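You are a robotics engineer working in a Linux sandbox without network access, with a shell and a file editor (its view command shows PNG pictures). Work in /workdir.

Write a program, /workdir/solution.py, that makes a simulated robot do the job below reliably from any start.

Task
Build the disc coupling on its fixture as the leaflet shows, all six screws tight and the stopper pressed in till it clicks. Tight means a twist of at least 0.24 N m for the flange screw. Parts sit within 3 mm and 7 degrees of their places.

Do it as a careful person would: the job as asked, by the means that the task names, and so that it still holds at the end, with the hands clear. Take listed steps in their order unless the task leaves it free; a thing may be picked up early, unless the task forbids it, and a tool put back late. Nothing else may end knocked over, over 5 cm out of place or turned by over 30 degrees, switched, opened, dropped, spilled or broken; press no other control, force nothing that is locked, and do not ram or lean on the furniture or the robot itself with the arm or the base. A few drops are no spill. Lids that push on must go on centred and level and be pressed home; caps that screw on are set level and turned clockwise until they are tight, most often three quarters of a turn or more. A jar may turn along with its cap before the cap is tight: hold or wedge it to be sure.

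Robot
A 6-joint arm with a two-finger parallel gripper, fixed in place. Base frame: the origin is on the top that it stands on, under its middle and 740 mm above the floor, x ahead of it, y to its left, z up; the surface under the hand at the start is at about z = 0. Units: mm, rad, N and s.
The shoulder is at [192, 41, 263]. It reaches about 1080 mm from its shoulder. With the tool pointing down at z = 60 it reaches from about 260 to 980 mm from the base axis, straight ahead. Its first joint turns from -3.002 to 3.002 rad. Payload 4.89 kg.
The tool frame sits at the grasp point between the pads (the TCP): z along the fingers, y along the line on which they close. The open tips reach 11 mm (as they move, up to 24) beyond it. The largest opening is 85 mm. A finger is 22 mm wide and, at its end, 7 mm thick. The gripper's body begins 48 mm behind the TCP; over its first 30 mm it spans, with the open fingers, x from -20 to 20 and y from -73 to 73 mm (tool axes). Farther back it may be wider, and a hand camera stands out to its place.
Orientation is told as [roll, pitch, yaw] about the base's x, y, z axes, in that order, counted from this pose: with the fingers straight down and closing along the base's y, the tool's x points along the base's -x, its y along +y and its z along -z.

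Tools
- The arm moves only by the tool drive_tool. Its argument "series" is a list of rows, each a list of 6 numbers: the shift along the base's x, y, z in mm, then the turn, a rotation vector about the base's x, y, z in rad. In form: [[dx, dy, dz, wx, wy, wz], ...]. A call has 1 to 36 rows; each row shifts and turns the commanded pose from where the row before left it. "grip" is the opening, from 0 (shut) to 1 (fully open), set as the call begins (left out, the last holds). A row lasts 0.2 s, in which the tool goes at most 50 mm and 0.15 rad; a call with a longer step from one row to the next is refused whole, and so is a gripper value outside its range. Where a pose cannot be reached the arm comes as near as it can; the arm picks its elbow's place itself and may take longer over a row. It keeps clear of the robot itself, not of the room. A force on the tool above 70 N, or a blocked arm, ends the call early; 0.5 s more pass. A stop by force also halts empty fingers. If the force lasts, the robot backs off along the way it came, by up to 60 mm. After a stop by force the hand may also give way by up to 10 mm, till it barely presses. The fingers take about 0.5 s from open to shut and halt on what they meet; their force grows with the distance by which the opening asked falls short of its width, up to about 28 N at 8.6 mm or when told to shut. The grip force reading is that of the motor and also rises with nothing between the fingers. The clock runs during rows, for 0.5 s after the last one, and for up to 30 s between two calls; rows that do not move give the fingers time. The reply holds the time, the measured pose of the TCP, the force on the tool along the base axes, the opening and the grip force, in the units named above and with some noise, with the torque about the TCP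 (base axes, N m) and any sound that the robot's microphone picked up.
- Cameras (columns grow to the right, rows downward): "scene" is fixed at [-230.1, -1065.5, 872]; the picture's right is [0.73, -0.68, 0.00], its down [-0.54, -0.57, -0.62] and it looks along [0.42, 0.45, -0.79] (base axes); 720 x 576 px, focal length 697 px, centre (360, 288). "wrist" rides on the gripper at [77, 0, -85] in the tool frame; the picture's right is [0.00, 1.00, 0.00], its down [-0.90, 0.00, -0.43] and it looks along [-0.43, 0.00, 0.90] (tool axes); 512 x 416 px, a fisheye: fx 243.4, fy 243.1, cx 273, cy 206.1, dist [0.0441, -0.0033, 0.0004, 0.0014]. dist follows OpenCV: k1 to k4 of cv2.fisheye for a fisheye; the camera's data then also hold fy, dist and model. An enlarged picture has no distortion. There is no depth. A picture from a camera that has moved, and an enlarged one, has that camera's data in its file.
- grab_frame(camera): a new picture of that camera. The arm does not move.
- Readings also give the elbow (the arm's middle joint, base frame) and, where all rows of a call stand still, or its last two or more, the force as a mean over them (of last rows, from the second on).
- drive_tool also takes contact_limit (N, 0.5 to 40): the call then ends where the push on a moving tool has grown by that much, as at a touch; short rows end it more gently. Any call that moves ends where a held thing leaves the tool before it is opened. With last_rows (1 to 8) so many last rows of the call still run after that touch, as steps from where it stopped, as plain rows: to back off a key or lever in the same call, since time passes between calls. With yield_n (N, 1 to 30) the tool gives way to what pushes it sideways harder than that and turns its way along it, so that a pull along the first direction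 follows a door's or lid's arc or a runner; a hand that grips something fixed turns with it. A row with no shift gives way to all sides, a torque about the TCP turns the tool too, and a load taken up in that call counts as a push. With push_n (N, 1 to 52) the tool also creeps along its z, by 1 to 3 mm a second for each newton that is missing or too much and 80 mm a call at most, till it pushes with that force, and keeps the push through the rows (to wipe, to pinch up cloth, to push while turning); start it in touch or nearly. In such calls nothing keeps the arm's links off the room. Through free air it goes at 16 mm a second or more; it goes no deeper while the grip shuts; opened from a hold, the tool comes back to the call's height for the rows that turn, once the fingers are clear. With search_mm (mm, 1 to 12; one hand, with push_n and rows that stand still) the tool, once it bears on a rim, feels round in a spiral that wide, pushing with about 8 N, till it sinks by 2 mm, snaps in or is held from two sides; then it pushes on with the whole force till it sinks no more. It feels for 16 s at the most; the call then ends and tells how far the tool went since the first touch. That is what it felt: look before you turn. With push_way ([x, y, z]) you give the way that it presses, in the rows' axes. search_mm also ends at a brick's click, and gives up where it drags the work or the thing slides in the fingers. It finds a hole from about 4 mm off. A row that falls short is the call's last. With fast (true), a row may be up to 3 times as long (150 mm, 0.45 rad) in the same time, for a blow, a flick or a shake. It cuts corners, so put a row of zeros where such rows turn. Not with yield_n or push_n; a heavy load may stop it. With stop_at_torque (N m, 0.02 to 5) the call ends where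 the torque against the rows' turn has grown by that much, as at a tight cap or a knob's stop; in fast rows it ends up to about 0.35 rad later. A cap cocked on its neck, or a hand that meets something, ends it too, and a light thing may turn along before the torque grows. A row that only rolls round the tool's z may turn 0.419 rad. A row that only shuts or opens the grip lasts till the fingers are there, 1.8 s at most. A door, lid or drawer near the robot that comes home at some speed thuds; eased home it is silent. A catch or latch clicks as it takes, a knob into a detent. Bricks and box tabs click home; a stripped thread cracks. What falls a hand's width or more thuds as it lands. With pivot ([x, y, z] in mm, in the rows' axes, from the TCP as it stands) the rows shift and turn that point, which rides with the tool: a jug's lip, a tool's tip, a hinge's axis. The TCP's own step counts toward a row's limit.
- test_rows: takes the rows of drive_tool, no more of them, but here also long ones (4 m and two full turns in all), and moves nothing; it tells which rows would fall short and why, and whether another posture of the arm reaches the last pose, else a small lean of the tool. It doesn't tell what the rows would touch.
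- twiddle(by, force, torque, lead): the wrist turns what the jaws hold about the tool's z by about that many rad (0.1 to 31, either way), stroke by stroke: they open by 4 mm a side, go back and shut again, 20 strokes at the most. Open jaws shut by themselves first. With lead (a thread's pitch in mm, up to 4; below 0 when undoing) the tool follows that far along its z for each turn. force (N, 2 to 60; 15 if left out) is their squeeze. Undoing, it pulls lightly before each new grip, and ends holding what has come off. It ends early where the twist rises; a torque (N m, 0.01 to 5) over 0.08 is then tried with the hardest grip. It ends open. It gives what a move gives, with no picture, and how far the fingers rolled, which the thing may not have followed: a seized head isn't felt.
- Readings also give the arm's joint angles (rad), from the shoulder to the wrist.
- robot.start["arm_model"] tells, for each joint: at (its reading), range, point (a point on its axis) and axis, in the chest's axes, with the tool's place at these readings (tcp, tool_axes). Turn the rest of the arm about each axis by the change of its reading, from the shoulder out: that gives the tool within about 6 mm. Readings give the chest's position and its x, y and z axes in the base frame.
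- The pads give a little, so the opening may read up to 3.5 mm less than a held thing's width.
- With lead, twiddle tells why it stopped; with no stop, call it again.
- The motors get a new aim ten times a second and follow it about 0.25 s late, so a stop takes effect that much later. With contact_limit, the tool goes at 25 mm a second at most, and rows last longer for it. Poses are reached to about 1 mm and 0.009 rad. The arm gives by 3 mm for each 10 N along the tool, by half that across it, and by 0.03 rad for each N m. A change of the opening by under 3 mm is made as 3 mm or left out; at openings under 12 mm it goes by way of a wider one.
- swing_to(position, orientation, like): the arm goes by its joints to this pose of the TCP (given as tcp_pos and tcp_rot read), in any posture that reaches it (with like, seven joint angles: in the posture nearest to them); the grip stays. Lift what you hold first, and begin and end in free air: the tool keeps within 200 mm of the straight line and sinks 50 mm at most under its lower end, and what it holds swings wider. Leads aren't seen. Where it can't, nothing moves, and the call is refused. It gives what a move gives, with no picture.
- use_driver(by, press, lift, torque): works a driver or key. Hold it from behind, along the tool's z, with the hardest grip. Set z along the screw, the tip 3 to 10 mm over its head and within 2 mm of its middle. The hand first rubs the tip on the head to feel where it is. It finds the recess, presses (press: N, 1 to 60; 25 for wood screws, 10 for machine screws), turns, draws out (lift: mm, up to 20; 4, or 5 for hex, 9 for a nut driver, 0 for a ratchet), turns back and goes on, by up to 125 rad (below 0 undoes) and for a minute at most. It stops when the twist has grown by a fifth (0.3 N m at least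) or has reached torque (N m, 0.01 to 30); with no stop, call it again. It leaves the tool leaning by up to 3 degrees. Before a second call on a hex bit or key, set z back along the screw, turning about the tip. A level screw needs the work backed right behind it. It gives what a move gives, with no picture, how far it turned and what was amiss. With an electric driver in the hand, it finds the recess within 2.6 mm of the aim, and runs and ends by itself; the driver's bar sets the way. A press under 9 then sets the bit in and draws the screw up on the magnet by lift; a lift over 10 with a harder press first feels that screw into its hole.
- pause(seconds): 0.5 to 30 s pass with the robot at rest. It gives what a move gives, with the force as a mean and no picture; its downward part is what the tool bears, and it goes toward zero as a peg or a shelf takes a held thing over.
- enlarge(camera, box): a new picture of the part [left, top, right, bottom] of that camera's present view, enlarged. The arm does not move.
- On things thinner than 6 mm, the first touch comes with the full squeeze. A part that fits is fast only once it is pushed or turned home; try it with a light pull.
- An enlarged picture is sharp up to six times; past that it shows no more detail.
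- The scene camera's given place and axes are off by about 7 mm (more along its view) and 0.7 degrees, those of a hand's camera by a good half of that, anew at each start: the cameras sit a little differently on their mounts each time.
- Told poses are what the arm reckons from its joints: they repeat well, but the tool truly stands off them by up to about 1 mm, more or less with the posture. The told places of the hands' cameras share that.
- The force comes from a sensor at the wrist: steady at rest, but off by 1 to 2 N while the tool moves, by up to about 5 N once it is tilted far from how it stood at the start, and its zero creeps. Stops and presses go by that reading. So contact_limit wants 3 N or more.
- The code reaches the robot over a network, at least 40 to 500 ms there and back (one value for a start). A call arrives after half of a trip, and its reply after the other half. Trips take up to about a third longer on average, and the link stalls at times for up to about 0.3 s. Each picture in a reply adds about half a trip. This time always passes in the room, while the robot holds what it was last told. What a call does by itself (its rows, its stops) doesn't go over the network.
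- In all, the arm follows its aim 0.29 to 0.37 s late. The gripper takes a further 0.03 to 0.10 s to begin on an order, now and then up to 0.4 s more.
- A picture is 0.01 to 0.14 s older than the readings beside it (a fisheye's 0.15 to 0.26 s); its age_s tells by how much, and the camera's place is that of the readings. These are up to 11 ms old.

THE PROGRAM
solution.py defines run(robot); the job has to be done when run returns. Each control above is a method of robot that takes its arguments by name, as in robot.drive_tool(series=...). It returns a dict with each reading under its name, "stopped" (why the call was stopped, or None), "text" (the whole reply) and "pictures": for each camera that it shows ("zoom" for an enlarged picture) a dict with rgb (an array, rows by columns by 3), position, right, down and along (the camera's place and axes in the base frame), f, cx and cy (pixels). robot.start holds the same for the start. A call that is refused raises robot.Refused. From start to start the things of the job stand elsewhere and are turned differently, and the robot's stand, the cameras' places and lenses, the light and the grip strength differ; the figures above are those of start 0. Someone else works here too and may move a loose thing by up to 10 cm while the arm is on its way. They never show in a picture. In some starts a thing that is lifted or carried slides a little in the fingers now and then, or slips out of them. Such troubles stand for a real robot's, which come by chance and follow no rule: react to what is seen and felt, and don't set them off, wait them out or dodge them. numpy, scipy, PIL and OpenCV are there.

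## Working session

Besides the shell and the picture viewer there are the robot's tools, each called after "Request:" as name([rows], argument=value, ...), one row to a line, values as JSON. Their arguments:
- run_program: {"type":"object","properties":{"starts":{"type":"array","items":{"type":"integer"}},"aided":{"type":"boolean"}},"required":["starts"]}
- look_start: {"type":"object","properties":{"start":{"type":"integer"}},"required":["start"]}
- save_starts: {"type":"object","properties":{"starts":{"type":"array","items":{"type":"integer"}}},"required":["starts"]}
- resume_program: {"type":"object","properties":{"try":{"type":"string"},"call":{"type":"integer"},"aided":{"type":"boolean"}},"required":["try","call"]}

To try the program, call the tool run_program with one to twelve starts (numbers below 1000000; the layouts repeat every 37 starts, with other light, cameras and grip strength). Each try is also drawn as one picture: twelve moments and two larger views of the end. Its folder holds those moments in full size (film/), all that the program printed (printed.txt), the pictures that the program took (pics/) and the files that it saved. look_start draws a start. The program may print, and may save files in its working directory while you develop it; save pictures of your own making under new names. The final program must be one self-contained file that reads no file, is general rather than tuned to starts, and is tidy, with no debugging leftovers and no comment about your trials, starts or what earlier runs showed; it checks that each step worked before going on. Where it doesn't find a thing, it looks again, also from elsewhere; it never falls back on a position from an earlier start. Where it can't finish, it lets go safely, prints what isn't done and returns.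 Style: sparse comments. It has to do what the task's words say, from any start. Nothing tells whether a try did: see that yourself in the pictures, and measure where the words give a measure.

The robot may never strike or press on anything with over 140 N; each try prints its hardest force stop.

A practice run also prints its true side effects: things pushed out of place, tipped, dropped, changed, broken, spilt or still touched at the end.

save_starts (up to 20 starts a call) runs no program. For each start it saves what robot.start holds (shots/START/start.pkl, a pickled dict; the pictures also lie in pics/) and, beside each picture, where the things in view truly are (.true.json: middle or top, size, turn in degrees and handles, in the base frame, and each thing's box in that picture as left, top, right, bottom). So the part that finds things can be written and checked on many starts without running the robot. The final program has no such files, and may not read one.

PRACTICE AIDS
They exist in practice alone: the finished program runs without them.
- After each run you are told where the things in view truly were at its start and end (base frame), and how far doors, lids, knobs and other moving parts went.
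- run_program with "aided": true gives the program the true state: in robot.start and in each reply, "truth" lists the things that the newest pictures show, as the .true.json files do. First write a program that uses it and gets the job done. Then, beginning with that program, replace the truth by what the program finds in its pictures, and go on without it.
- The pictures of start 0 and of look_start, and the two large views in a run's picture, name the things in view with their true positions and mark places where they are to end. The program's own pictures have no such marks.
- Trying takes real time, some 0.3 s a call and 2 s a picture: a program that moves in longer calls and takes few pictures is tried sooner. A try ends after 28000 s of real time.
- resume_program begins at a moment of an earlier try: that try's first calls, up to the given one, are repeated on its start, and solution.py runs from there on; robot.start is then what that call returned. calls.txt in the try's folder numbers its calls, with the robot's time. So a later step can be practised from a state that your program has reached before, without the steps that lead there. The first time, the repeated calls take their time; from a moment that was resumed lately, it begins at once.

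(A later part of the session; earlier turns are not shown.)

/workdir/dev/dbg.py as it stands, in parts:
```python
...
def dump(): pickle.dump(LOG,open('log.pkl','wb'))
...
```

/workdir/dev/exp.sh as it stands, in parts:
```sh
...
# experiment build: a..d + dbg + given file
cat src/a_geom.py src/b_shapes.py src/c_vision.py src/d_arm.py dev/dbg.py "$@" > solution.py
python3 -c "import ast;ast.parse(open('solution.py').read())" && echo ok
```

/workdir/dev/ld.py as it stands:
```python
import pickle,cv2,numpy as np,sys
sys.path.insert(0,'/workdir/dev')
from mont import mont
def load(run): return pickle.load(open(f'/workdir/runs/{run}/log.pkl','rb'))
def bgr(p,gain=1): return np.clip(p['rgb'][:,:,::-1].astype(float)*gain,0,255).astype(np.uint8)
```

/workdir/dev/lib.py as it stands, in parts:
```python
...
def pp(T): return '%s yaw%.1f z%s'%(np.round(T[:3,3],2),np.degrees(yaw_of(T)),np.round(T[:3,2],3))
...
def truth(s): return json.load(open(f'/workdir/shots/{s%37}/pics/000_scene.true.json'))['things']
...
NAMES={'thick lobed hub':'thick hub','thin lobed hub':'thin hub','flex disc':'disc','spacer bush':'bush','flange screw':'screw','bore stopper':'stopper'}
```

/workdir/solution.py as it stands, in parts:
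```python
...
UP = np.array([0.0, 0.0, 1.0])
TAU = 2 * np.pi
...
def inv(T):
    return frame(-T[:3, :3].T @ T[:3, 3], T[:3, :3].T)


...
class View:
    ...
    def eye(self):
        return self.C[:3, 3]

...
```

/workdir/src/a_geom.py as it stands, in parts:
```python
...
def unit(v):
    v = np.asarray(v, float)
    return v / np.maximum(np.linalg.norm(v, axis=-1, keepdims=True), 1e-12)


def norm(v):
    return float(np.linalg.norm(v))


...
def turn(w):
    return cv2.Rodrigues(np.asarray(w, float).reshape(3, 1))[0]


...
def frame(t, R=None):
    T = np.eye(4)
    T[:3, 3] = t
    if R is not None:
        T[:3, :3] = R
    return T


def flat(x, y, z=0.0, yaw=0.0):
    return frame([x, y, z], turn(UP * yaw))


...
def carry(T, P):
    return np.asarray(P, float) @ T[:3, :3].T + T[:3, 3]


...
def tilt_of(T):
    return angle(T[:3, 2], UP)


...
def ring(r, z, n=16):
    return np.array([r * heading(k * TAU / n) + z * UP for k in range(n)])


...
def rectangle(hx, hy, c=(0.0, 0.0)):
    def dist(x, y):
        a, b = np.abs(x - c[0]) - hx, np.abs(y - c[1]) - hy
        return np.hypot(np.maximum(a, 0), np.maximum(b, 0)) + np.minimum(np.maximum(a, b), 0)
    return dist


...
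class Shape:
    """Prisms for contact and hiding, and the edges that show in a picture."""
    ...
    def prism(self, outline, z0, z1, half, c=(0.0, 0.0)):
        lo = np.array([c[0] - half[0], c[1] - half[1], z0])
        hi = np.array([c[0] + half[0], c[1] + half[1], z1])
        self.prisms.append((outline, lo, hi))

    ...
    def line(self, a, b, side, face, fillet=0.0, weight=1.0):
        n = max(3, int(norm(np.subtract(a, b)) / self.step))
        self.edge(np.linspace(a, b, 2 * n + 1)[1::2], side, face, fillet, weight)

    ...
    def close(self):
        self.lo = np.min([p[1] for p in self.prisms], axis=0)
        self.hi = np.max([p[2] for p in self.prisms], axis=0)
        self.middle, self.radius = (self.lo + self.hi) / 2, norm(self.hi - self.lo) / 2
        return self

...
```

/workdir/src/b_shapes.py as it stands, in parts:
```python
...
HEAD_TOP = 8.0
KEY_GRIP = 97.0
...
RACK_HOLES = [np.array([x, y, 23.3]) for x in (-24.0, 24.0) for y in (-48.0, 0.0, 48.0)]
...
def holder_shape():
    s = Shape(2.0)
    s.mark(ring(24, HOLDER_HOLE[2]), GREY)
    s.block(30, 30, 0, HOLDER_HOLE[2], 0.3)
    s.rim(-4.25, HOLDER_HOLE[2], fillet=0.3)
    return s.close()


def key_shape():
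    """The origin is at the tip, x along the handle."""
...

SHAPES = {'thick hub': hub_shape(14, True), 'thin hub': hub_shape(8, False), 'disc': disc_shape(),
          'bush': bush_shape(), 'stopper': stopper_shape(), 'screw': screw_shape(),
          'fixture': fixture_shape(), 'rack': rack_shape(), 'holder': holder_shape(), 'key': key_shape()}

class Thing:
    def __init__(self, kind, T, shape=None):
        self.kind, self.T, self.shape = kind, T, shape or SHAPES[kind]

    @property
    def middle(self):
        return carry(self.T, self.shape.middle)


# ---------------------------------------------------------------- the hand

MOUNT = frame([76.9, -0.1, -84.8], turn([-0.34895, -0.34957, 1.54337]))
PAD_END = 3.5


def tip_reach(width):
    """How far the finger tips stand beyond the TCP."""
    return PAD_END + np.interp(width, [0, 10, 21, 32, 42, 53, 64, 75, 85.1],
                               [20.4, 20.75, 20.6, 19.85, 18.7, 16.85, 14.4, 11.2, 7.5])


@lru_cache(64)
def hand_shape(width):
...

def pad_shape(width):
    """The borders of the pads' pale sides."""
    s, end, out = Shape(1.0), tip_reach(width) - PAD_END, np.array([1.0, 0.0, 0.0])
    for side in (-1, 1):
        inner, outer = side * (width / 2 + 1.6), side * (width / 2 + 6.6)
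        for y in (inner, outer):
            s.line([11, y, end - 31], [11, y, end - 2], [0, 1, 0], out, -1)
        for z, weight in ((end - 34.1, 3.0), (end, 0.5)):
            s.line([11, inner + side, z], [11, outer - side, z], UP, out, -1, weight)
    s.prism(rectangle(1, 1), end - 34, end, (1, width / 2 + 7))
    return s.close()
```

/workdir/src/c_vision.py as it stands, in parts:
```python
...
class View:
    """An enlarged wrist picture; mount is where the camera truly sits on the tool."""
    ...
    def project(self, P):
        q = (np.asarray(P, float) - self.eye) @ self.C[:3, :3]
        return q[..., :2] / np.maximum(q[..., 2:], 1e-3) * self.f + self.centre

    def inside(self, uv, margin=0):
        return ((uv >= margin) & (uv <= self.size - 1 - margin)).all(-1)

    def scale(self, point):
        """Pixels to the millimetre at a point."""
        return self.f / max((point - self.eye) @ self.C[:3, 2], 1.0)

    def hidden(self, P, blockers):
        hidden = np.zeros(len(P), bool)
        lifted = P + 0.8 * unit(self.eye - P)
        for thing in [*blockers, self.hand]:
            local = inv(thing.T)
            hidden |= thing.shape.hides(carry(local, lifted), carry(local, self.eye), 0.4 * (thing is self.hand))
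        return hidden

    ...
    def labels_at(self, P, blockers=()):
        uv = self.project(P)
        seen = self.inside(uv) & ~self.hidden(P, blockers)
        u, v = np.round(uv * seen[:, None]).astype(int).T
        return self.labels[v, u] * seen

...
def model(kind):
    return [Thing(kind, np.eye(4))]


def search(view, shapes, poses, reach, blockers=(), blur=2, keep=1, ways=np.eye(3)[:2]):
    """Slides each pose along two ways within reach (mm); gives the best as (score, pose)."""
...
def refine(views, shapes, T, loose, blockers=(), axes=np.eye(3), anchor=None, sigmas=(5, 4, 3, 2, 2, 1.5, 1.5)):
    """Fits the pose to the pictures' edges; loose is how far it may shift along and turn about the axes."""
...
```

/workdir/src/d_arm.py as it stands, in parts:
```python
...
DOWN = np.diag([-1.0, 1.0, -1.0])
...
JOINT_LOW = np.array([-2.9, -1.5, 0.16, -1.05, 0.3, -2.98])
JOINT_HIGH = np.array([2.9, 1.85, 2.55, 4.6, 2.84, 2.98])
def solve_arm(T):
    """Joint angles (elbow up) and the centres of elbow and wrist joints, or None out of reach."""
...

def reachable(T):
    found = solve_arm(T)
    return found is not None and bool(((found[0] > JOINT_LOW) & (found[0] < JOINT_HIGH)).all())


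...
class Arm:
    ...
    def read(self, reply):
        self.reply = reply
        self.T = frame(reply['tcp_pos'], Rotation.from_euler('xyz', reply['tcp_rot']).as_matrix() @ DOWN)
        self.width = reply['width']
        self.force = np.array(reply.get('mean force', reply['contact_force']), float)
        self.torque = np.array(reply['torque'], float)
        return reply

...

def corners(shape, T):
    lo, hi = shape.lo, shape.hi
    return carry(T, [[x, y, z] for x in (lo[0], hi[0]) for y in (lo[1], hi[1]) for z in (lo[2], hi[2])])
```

```bash
cd /workdir; python3 - <<'E'
s=open('src/b_shapes.py').read()
s=s.replace('''SHAPES = {''','''def leaflet_shape():
    """The origin is in the middle of the lower edge, y runs up the board."""
    s = Shape(6.0)
    s.prism(rectangle(210, 148.5, (0, 148.5)), -90, 0, (210, 148.5), (0, 148.5))
    for a, b in (((-210, 0), (210, 0)), ((-210, 0), (-210, 297)), ((210, 0), (210, 297))):
        s.line([*a, 0], [*b, 0], np.cross(unit([*np.subtract(b, a), 0]), UP), UP, -1)
    return s.close()


SHAPES = {''').replace("""'holder': holder_shape(), 'key': key_shape()}""","""'holder': holder_shape(), 'key': key_shape(),
          'leaflet': leaflet_shape()}""")
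a=s.index('@lru_cache(64)');b=s.index('def pad_shape')
s=s[:a]+'''def finger_boxes(width):
    """Boxes in the tool's frame, each with the room that it is to keep round it."""
    tip, half = tip_reach(width), width / 2
    boxes = [([-11, half, tip - 14], [11, half + 6.6, tip], 0.8),
             ([-11, half, tip - 37.5], [11, half + 6.6, tip - 14], 1.5),
             ([-8, half + 6, tip - 45], [8, half + 13.5, tip - 9], 1.5),
             ([-19.5, half, tip - 62], [19.5, half + 20, tip - 36], 3.0),
             ([-19.5, max(half - 22, 0), -85], [19.5, 45 + 0.66 * half, tip - 55], 5.0)]
    mirrored = [([lo[0], -hi[1], lo[2]], [hi[0], -lo[1], hi[2]], room) for lo, hi, room in boxes]
    return boxes + mirrored + [([-20, -45, -95], [20, 45, -48], 5.0)]


@lru_cache(64)
def hand_shape(width):
    s = Shape()
    for lo, hi, _ in finger_boxes(width):
        half, c = np.subtract(hi, lo)[:2] / 2, np.add(hi, lo)[:2] / 2
        s.prism(rectangle(*half, c), lo[2], hi[2], half, c)
    return s.close()


@lru_cache(64)
def hand_cloud(width):
    """Points on the hand and its cameras, and the room that each is to keep."""
    points, rooms = [np.arange(-205, -85, 20.0)[:, None] * UP], [np.full(6, 52.0)]
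    cameras = [([36, -16, -125], [100, 16, -78], 7.0), ([-62, -16, -128], [-36, 16, -74], 7.0)]
    for lo, hi, room in finger_boxes(width) + cameras:
        lines = [np.linspace(a, b, 2 + int((b - a) / (2.2 + 2.2 * room))) for a, b in zip(lo, hi)]
        P = np.stack(np.meshgrid(*lines), -1).reshape(-1, 3)
        points.append(P[(np.isclose(P, lo) | np.isclose(P, hi)).any(1)])
        rooms.append(np.full(len(points[-1]), room))
    return np.vstack(points), np.concatenate(rooms)


'''+s[b:]
s=s.replace('''    @property
    def middle(self):
        return carry(self.T, self.shape.middle)
''','''    @property
    def middle(self):
        return carry(self.T, self.shape.middle)

    @property
    def corners(self):
        return carry(self.T, np.stack(np.meshgrid(*zip(self.shape.lo, self.shape.hi)), -1).reshape(-1, 3))

    def distance(self, P):
        return self.shape.distance(carry(inv(self.T), P))
''')
open('src/b_shapes.py','w').write(s)
s=open('src/d_arm.py').read()
s=s[:s.index('\n\ndef corners(shape')]
s=s.replace('''def reachable(T):
    found = solve_arm(T)
    return found is not None and bool(((found[0] > JOINT_LOW) & (found[0] < JOINT_HIGH)).all())
''','''def allowed(q):
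    """Within the joints' ranges, and with the elbow clear of the mast that stands behind the arm."""
    mast = np.interp(q[1], [0.48, 0.72, 0.85, 0.9, 0.95], [-1.87, -2.0, -2.12, -2.22, -2.9])
    return bool(((q > JOINT_LOW) & (q < JOINT_HIGH)).all() and q[0] > mast)


def reachable(T):
    found = solve_arm(T)
    return found is not None and allowed(found[0])
''')
open('src/d_arm.py','w').write(s)
E
cat > src/e_survey.py <<'E'


# ---------------------------------------------------------------- finding things

class Grid:
    """Square cells on the table, round the origin of frame T and along its axes."""

    def __init__(self, T, cell, half=750.0):
        self.cell, self.n = cell, int(2 * half / cell)
        self.T = T @ frame([-half, -half, -T[2, 3]])
        i, j = np.mgrid[:self.n, :self.n]
        self.points = carry(self.T, np.dstack([j, i, 0 * i]) * cell)

    def thrown(self, view, image, z):
        """The image as it lies on the level z."""
        lens = np.array([[view.f, 0, view.centre[0]], [0, view.f, view.centre[1]], [0, 0, 1]])
        plane = np.column_stack([self.T[:3, :2] * self.cell, self.T[:3, 3] + UP * z - view.eye])
        return cv2.warpPerspective(image, lens @ view.C[:3, :3].T @ plane, (self.n, self.n),
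                                   flags=cv2.INTER_NEAREST | cv2.WARP_INVERSE_MAP)

    def mean(self, image, r0, r1):
        """The mean over a ring round each cell."""
        k = int(r1 / self.cell)
        r = np.hypot(*np.mgrid[-k:k + 1, -k:k + 1]) * self.cell
        kernel = ((r >= r0) & (r <= r1)).astype(np.float32)
        return cv2.filter2D(image, -1, kernel / kernel.sum())

    def within(self, point, radius):
        return np.hypot(self.points[..., 0] - point[0], self.points[..., 1] - point[1]) < radius

    def footprint(self, thing, margin, levels=None):
        """The cells within margin of the thing at any of these levels."""
        near = self.within(thing.middle, thing.shape.radius + margin)
        levels = np.arange(0, thing.corners[:, 2].max() + 3, 6.0) if levels is None else np.array(levels)
        near[near] = (thing.distance(self.points[near] + levels[:, None, None] * UP) < margin).any(0)
        return near


# For each kind: colours, their level, a ring that shows them, a ring that does not, the turn that repeats it.
SIGNS = {'fixture': ((GREY, WARM), 9, (0, 50), (70, 95), TAU),
         'rack': ((WARM,), 23, (0, 42), (60, 90), TAU / 2),
         'key': ((RED,), KEY_GRIP + 5, (0, 22), (42, 55), TAU / 2),
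         'holder': ((GREY, DARK, RED), 30, (0, 28), (45, 60), TAU / 4),
         'thick hub': ((GREY,), 14, (14, 44), (49, 58), TAU / 3),
         'thin hub': ((BLUE,), 8, (14, 44), (49, 58), TAU / 3),
         'disc': ((GREY, DARK, WARM), 12, (24, 40), (0, 16), TAU / 3),
         'stopper': ((WARM,), 15, (0, 11), (16, 22), 0),
         'screw': ((DARK,), 8, (0, 7), (22, 30), TAU),
         'bush': ((GREY,), 11, (4, 9), (13, 18), 0)}
# How a small part lies on its side: the tilt of its axis, and a point on the axis with its height.
LYING = {'screw': (1.36, -3.0, 8.0), 'bush': (TAU / 4, 8.0, 9.5), 'stopper': (1.15, 10.0, 12.7)}


def lying(kind, point, head, tilt=None, rise=0.0):
    usual, along, height = LYING[kind]
    T = flat(point[0], point[1], height + rise, head) @ frame([0, 0, 0], turn([0, tilt or usual, 0]))
    return T @ frame(-along * UP)


def is_near_big(point, others):
    return any(t.distance(point[None])[0] < 24 for t in others if t.shape.radius > 30)


def rest_poses(kind, point, others):
    """Groups of poses in which a thing of this kind may rest at the point."""
    heads = np.arange(0, TAU, 0.2)
    if kind == 'screw':
        rests = [(None, 0)] + [(1.83, 1.5), (1.0, 6.0), (None, 9.0)] * is_near_big(point + UP * 6, others)
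        return [[lying(kind, point, head, *rest) for head in heads] for rest in rests] + \
            [[frame(point + UP * HEAD_TOP, DOWN)]]
    turns = np.arange(0, SIGNS[kind][4] or 0.01, 0.08)
    groups = [[flat(point[0], point[1], 5.0 * (kind == 'key'), a) for a in turns]]
    if kind in LYING:
        groups.append([lying(kind, point, head) for head in heads])
    if kind == 'stopper':
        groups.append([frame(point + UP * 18, DOWN)])
    return groups


def likeness(views, thing, others, around=True):
    """1 where the thing's marks have its colour and the mat shows round it, else less."""
    def share(P, colours):
        seen = np.concatenate([view.labels_at(P, [thing, *others]) for view in views])
        return (np.isin(seen, colours).sum() + 0.5) / ((seen > 0).sum() + 1)
    like = min(1.0, 0.1 + 1.3 * share(carry(thing.T, thing.shape.marks), [thing.shape.colour]))
    if around:
        r = thing.shape.radius + 8
        P = thing.middle + np.stack(np.meshgrid(*[np.linspace(-r, r, 17)] * 2, [0]), -1).reshape(-1, 3)
        P = P[np.abs(thing.distance(P) - 7) < 3.5] * [1, 1, 0]
        like *= min(1.0, 0.3 + share(P, [MAT])) if thing.shape.radius < 30 else 1.0
    return like


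def best_views(views, point, radius, count):
    """The views that show a place best, each from another spot."""
    rated, chosen = [], []
    for view in views:
        P = point + ring(radius, 0, 8)
        share = view.inside(view.project(P), 3)
        share = (share & ~view.hidden(P, ())).mean() if share.any() else 0
        if share > 0.45:
            rated.append((share ** 3 * min(view.scale(point), 2.0) * unit(view.eye - point)[2] ** 3, view))
    for _, view in sorted(rated, key=lambda r: -r[0]):
        if all(norm(view.eye - other.eye) > 20 for other in chosen):
            chosen.append(view)
    return chosen[:count]


def fitted(views, kind, poses, reach, others, loose, keep=3):
    """The best fit of edges and colours that starts from these poses, as (score, thing)."""
    fits = []
    for _, T in search(views[0], model(kind), poses, reach, others, 3 if reach > 15 else 2, keep):
        T, score = refine(views, model(kind), T, np.array(loose), others)
        fits.append((score * likeness(views, Thing(kind, T), others), Thing(kind, T)))
    return max(fits, key=lambda fit: fit[0])


def best_rest(views, kind, point, others):
    """The likeliest way in which a thing of this kind rests near the point, the usual way tried first."""
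    best = (0.0, None)
    for k, poses in enumerate(rest_poses(kind, point, others)):
        give = 0.12 if kind == 'screw' and k else 0.003
        loose = [9, 9, 0.3 + 15 * give, give, give, 0.3]
        score, thing = fitted(views, kind, poses, 6 + 0.35 * SIGNS[kind][2][1], others, loose)
        best = max(best, (score - 0.06 * (k > 0), thing), key=lambda fit: fit[0])
        if best[0] > (0.85 if kind == 'screw' else 0.68):
            break
    return best


def find(kind, views, grid, known, tries, region=None):
    """Things of a kind beside those that are known, the best first, as (score, thing)."""
    colours, level, inner, outer, _ = SIGNS[kind]
    labels = np.array([grid.thrown(view, view.open_labels, level) for view in views])
    share = (np.isin(labels, colours).sum(0) / np.maximum((labels > 0).sum(0), 1)).astype(np.float32)
    for thing in known:
        if kind != 'screw' or thing.kind != 'fixture':
            share[grid.footprint(thing, 1.5, [min(level, thing.corners[:, 2].max() - 1)])] = 0
    response = (grid.mean(share, *inner) - grid.mean(share, *outer)) * (1 if region is None else region)
    found = []

    def setting(point):
        near = [t for t in known if t.distance(point[None])[0] < 110]
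        return best_views(views, point, inner[1] + 14, 3), near
    for _ in range(tries):
        at = np.unravel_index(response.argmax(), response.shape)
        if response[at] < 0.15:
            break
        response[grid.within(grid.points[at], max(inner[1] + 4, 18))] = 0
        chosen, near = setting(grid.points[at] + UP * level)
        if chosen:
            found.append(best_rest(chosen, kind, grid.points[at], near))
    for rack in [t for t in known if t.kind == 'rack' and kind == 'screw']:
        for hole in carry(rack.T, RACK_HOLES):
            chosen, near = setting(hole)
            if chosen:
                found.append(fitted(chosen, kind, [frame(hole + UP * 9.5)], 3, near, [2, 2, 2, 0.05, 0.05, 1e-3]))
    kept = []
    for score, thing in sorted(found, key=lambda fit: -fit[0]):
        if score > 0.3 and all(t.distance(thing.middle[None])[0] > 1 or kind == 'key' or t.kind == 'key'
                               for t in known + [other for _, other in kept]):
            if all(norm(thing.middle - t.middle) > 14 for t in known + [t for _, t in kept] if t.kind == kind):
                kept.append((score, thing))
    return kept


def heights_seen(views, grid):
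    """For each cell, the lowest level at which some picture looks through it onto the mat."""
    mats = [cv2.erode((view.labels == MAT).astype(np.uint8), np.ones((7, 7), np.uint8)) for view in views]
    height = np.full((grid.n, grid.n), LEVELS[-1])
    for z in np.r_[LEVELS[-2::-1], 0]:
        height[sum(grid.thrown(view, mat, z) for view, mat in zip(views, mats)) > 0] = z
    return height


def find_leaflet(views, grid, height):
    """The board that leans back behind the fixture; the grid's x points to the front."""
    mid = grid.n // 2
    edge = mid - int(np.median((height[mid - 12:mid + 12, mid::-1] > 60).argmax(1)))
    runs = ndimage.label(height[:, edge - 3] > 0)[0]
    rows = np.flatnonzero(runs == runs[mid])
    T = grid.T @ frame([edge * grid.cell, rows.mean() * grid.cell, 0], turn([0, -0.5, 0]) @ np.eye(3)[[2, 0, 1]])
    chosen = [v for x in (-200, 0, 200) for v in best_views(views, carry(T, [x, 40, 0]), 40, 2)]
    T, score = refine(chosen, model('leaflet'), T, np.array([15, 15, 1, 0.03, 0.003, 0.03]),
                      axes=grid.T[:3, [1, 0, 2]], sigmas=(10, 8, 6, 4, 3, 2, 2))
    return score, Thing('leaflet', T)
E
sed -i 's/^def heights_seen/LEVELS = np.array([10.0, 20.0, 35.0, 60.0, 100.0, 140.0, 200.0, 280.0])\n\n\ndef heights_seen/' src/e_survey.py
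cat > dev/t14.py <<'E'
from lib import *
for s in map(int,sys.argv[1:]):
    L=load('018_start%d'%s);t0=time.time()
    m,kn=pickle.load(open('/workdir/runs/018_start%d/found.pkl'%s,'rb'))
    W=[View(p,m,85) for t,r,p in L if t.startswith('tile')]
    known=[Thing(*k) for k in kn[:4]];tr=truth(s);g=Grid(known[0].T,2.5);g5=Grid(known[0].T,5.)
    H=heights_seen(W,g5)
    for t in known: H[g5.footprint(t,12)]=0
    sc,lf=find_leaflet(W,g5,H);print('START',s,'leaflet %.2f'%sc,pp(inv(known[0].T)@lf.T));known.append(lf)
    for kind,n,tries in (('thick hub',1,3),('thin hub',1,2),('disc',1,3),('stopper',1,4),('screw',6,10),('bush',6,12)):
        f=find(kind,W,g,known,tries,g.within(known[0].middle,520));line=''
        for k,(sc,t) in enumerate(f[:n+2]):
            c=[norm((t.middle-x['centre'])) for x in tr if NAMES[x['name']]==kind]
            line+=(' | ' if k==n else ' ')+'%.2f'%sc+'(%.1f'%min(c)+(' t%.0f'%np.degrees(tilt_of(t.T)) if abs(tilt_of(t.T)-1.36*(kind=='screw'))>.03 else '')+')'
        if n>1 or kind=='stopper': print('  %-9s %4.1fs'%(kind,time.time()-t0),line)
        known+=[t for sc,t in f[:n]]
    pickle.dump((m,[(t.kind,t.T) for t in known]),open('/workdir/runs/018_start%d/found2.pkl'%s,'wb'))
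E
cd dev; export OMP_NUM_THREADS=1; (python3 t14.py 7 12 13 15 23 > /tmp/o1 2>&1 &  python3 t14.py 16 27 28 29 30 > /tmp/o2 2>&1; wait); cat /tmp/o1 /tmp/o2 | cut -c1-150
```

```text
START 7 leaflet 0.80 [-217.65   46.94   -0.06] yaw90.3 z[0.857 0.003 0.515]
  stopper    5.0s  0.98(1.4) | 0.68(533.4) 0.41(591.8 t66)
  screw      8.4s  0.96(1.4) 0.95(1.0) 0.92(1.2) 0.90(1.0) 0.88(1.5) 0.73(1.6) | 0.52(220.8) 0.42(306.4)
  bush      10.2s  0.83(0.6) 0.81(1.3) 0.80(2.1) 0.79(1.5) 0.78(1.3) 0.73(426.3) | 0.73(1.5) 0.54(368.8 t90)
START 12 leaflet 0.94 [-222.58   30.19    1.99] yaw89.9 z[ 0.873 -0.001  0.488]
  stopper    5.0s  0.93(0.7) | 0.53(495.7 t66) 0.38(554.9 t66)
  screw      9.8s  0.86(1.3) 0.85(1.0) 0.82(0.8 t110) 0.81(1.1) 0.80(1.4) 0.67(0.9) | 0.42(402.2)
  bush      11.5s  0.83(0.8) 0.82(1.4) 0.80(1.3) 0.80(1.6) 0.80(0.7) 0.74(0.8) | 0.73(380.9 t90) 0.51(310.4 t90)
START 13 leaflet 0.98 [-224.23   26.48    2.98] yaw89.3 z[ 0.874 -0.01   0.486]
  stopper    4.4s  0.94(0.6) | 0.69(603.4 t66)
  screw      9.2s  0.88(0.8) 0.80(1.0 t101) 0.80(1.5) 0.76(0.9) 0.75(1.2) 0.49(392.0) | 0.48(434.9) 0.41(309.5)
  bush      11.1s  0.82(0.9) 0.82(1.5) 0.81(1.4) 0.79(1.0) 0.73(1.1) 0.71(0.7) | 0.46(342.6 t90) 0.45(299.3)
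START 15 leaflet 0.92 [-223.16   30.4     1.14] yaw90.0 z[ 0.874 -0.001  0.487]
  stopper    5.3s  0.97(0.5) | 0.66(476.0) 0.42(486.6 t66)
  screw      8.9s  0.94(0.9) 0.93(1.0) 0.86(0.5) 0.86(0.9) 0.85(1.2) 0.84(1.1) | 0.45(500.6) 0.40(345.2)
  bush      10.9s  0.86(0.3) 0.83(0.4) 0.82(0.8) 0.82(0.8) 0.78(0.8) 0.71(0.7) | 0.54(343.9 t90) 0.53(355.1)
START 23 leaflet 0.97 [-205.48   58.06    2.91] yaw89.0 z[ 0.872 -0.015  0.489]
  stopper    4.9s  0.93(0.6) | 0.83(492.4) 0.35(552.5 t66)
  screw      8.4s  0.88(0.4) 0.88(0.8) 0.76(1.1) 0.73(1.1) 0.72(0.7) 0.50(369.6) | 0.42(312.1) 0.40(395.3)
  bush      10.5s  0.86(0.8) 0.86(1.0) 0.84(0.1) 0.82(0.7) 0.82(0.4) 0.76(0.4) | 0.43(264.1) 0.30(362.7 t90)
START 16 leaflet 0.96 [-226.31   29.18    2.93] yaw89.6 z[ 0.875 -0.007  0.485]
  stopper    5.3s  0.92(1.5) | 0.61(482.4 t66)
  screw      8.6s  0.92(1.7) 0.89(1.4) 0.82(1.7) 0.78(1.3) 0.78(1.7) 0.75(1.3) | 0.47(240.3) 0.41(321.1)
  bush      10.7s  0.87(1.7) 0.81(1.0) 0.80(1.6) 0.79(0.9) 0.78(1.4) 0.78(1.6) | 0.37(361.1) 0.33(377.9)
START 27 leaflet 0.94 [-223.2    30.31    1.44] yaw90.0 z[0.874 0.001 0.485]
  stopper    5.0s  0.97(0.7) | 0.57(692.8) 0.31(690.9 t66)
  screw      8.3s  0.95(0.9) 0.91(0.5) 0.91(0.5) 0.89(0.7) 0.84(0.5) 0.82(0.7) | 0.58(365.3) 0.51(412.0)
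  bush      10.3s  0.82(0.6) 0.82(0.4) 0.80(0.3) 0.80(0.9) 0.77(0.8) 0.75(476.0 t90) | 0.75(0.9) 0.56(403.1 t90)
START 28 leaflet 0.99 [-225.59   31.02    2.82] yaw89.9 z[ 0.875 -0.002  0.485]
  stopper    4.9s  0.93(0.5) | 0.60(618.9) 0.35(590.9 t66)
  screw      8.2s  0.97(1.0) 0.94(0.6) 0.92(0.4) 0.86(0.8) 0.70(0.8) 0.50(343.7) | 0.49(392.0 t171) 0.45(422.3)
  bush      10.4s  0.88(0.7) 0.88(0.4) 0.81(0.6) 0.80(0.2) 0.79(0.8) 0.78(0.6) | 0.53(479.6 t90) 0.53(396.7)
START 29 leaflet 0.97 [-220.01   87.49    3.94] yaw92.2 z[0.871 0.033 0.49 ]
  stopper    4.9s  0.98(1.2) | 0.71(732.7) 0.32(748.4 t180)
  screw      9.3s  0.91(0.4) 0.90(0.7) 0.89(0.5) 0.85(1.3) 0.75(0.8) 0.73(1.0 t107) | 0.39(346.6) 0.39(346.2)
  bush      11.8s  0.88(1.0) 0.86(0.6) 0.80(0.6) 0.77(1.3) 0.77(1.1) 0.72(0.4) | 0.46(268.7) 0.46(273.5 t90)
START 30 leaflet 0.92 [-222.84   29.78    1.81] yaw90.0 z[ 0.88  -0.     0.475]
  stopper    5.6s  0.94(0.6) | 0.73(541.2)
  screw      9.8s  0.92(1.1) 0.92(1.6) 0.86(0.4) 0.84(1.2 t100) 0.82(0.6) 0.69(0.6) | 0.49(386.5) 0.46(482.0 t172)
  bush      11.5s  0.84(0.3) 0.83(0.6) 0.83(0.4) 0.80(1.1) 0.80(0.6) 0.69(0.8) | 0.67(374.8 t90) 0.50(297.4 t90)
```

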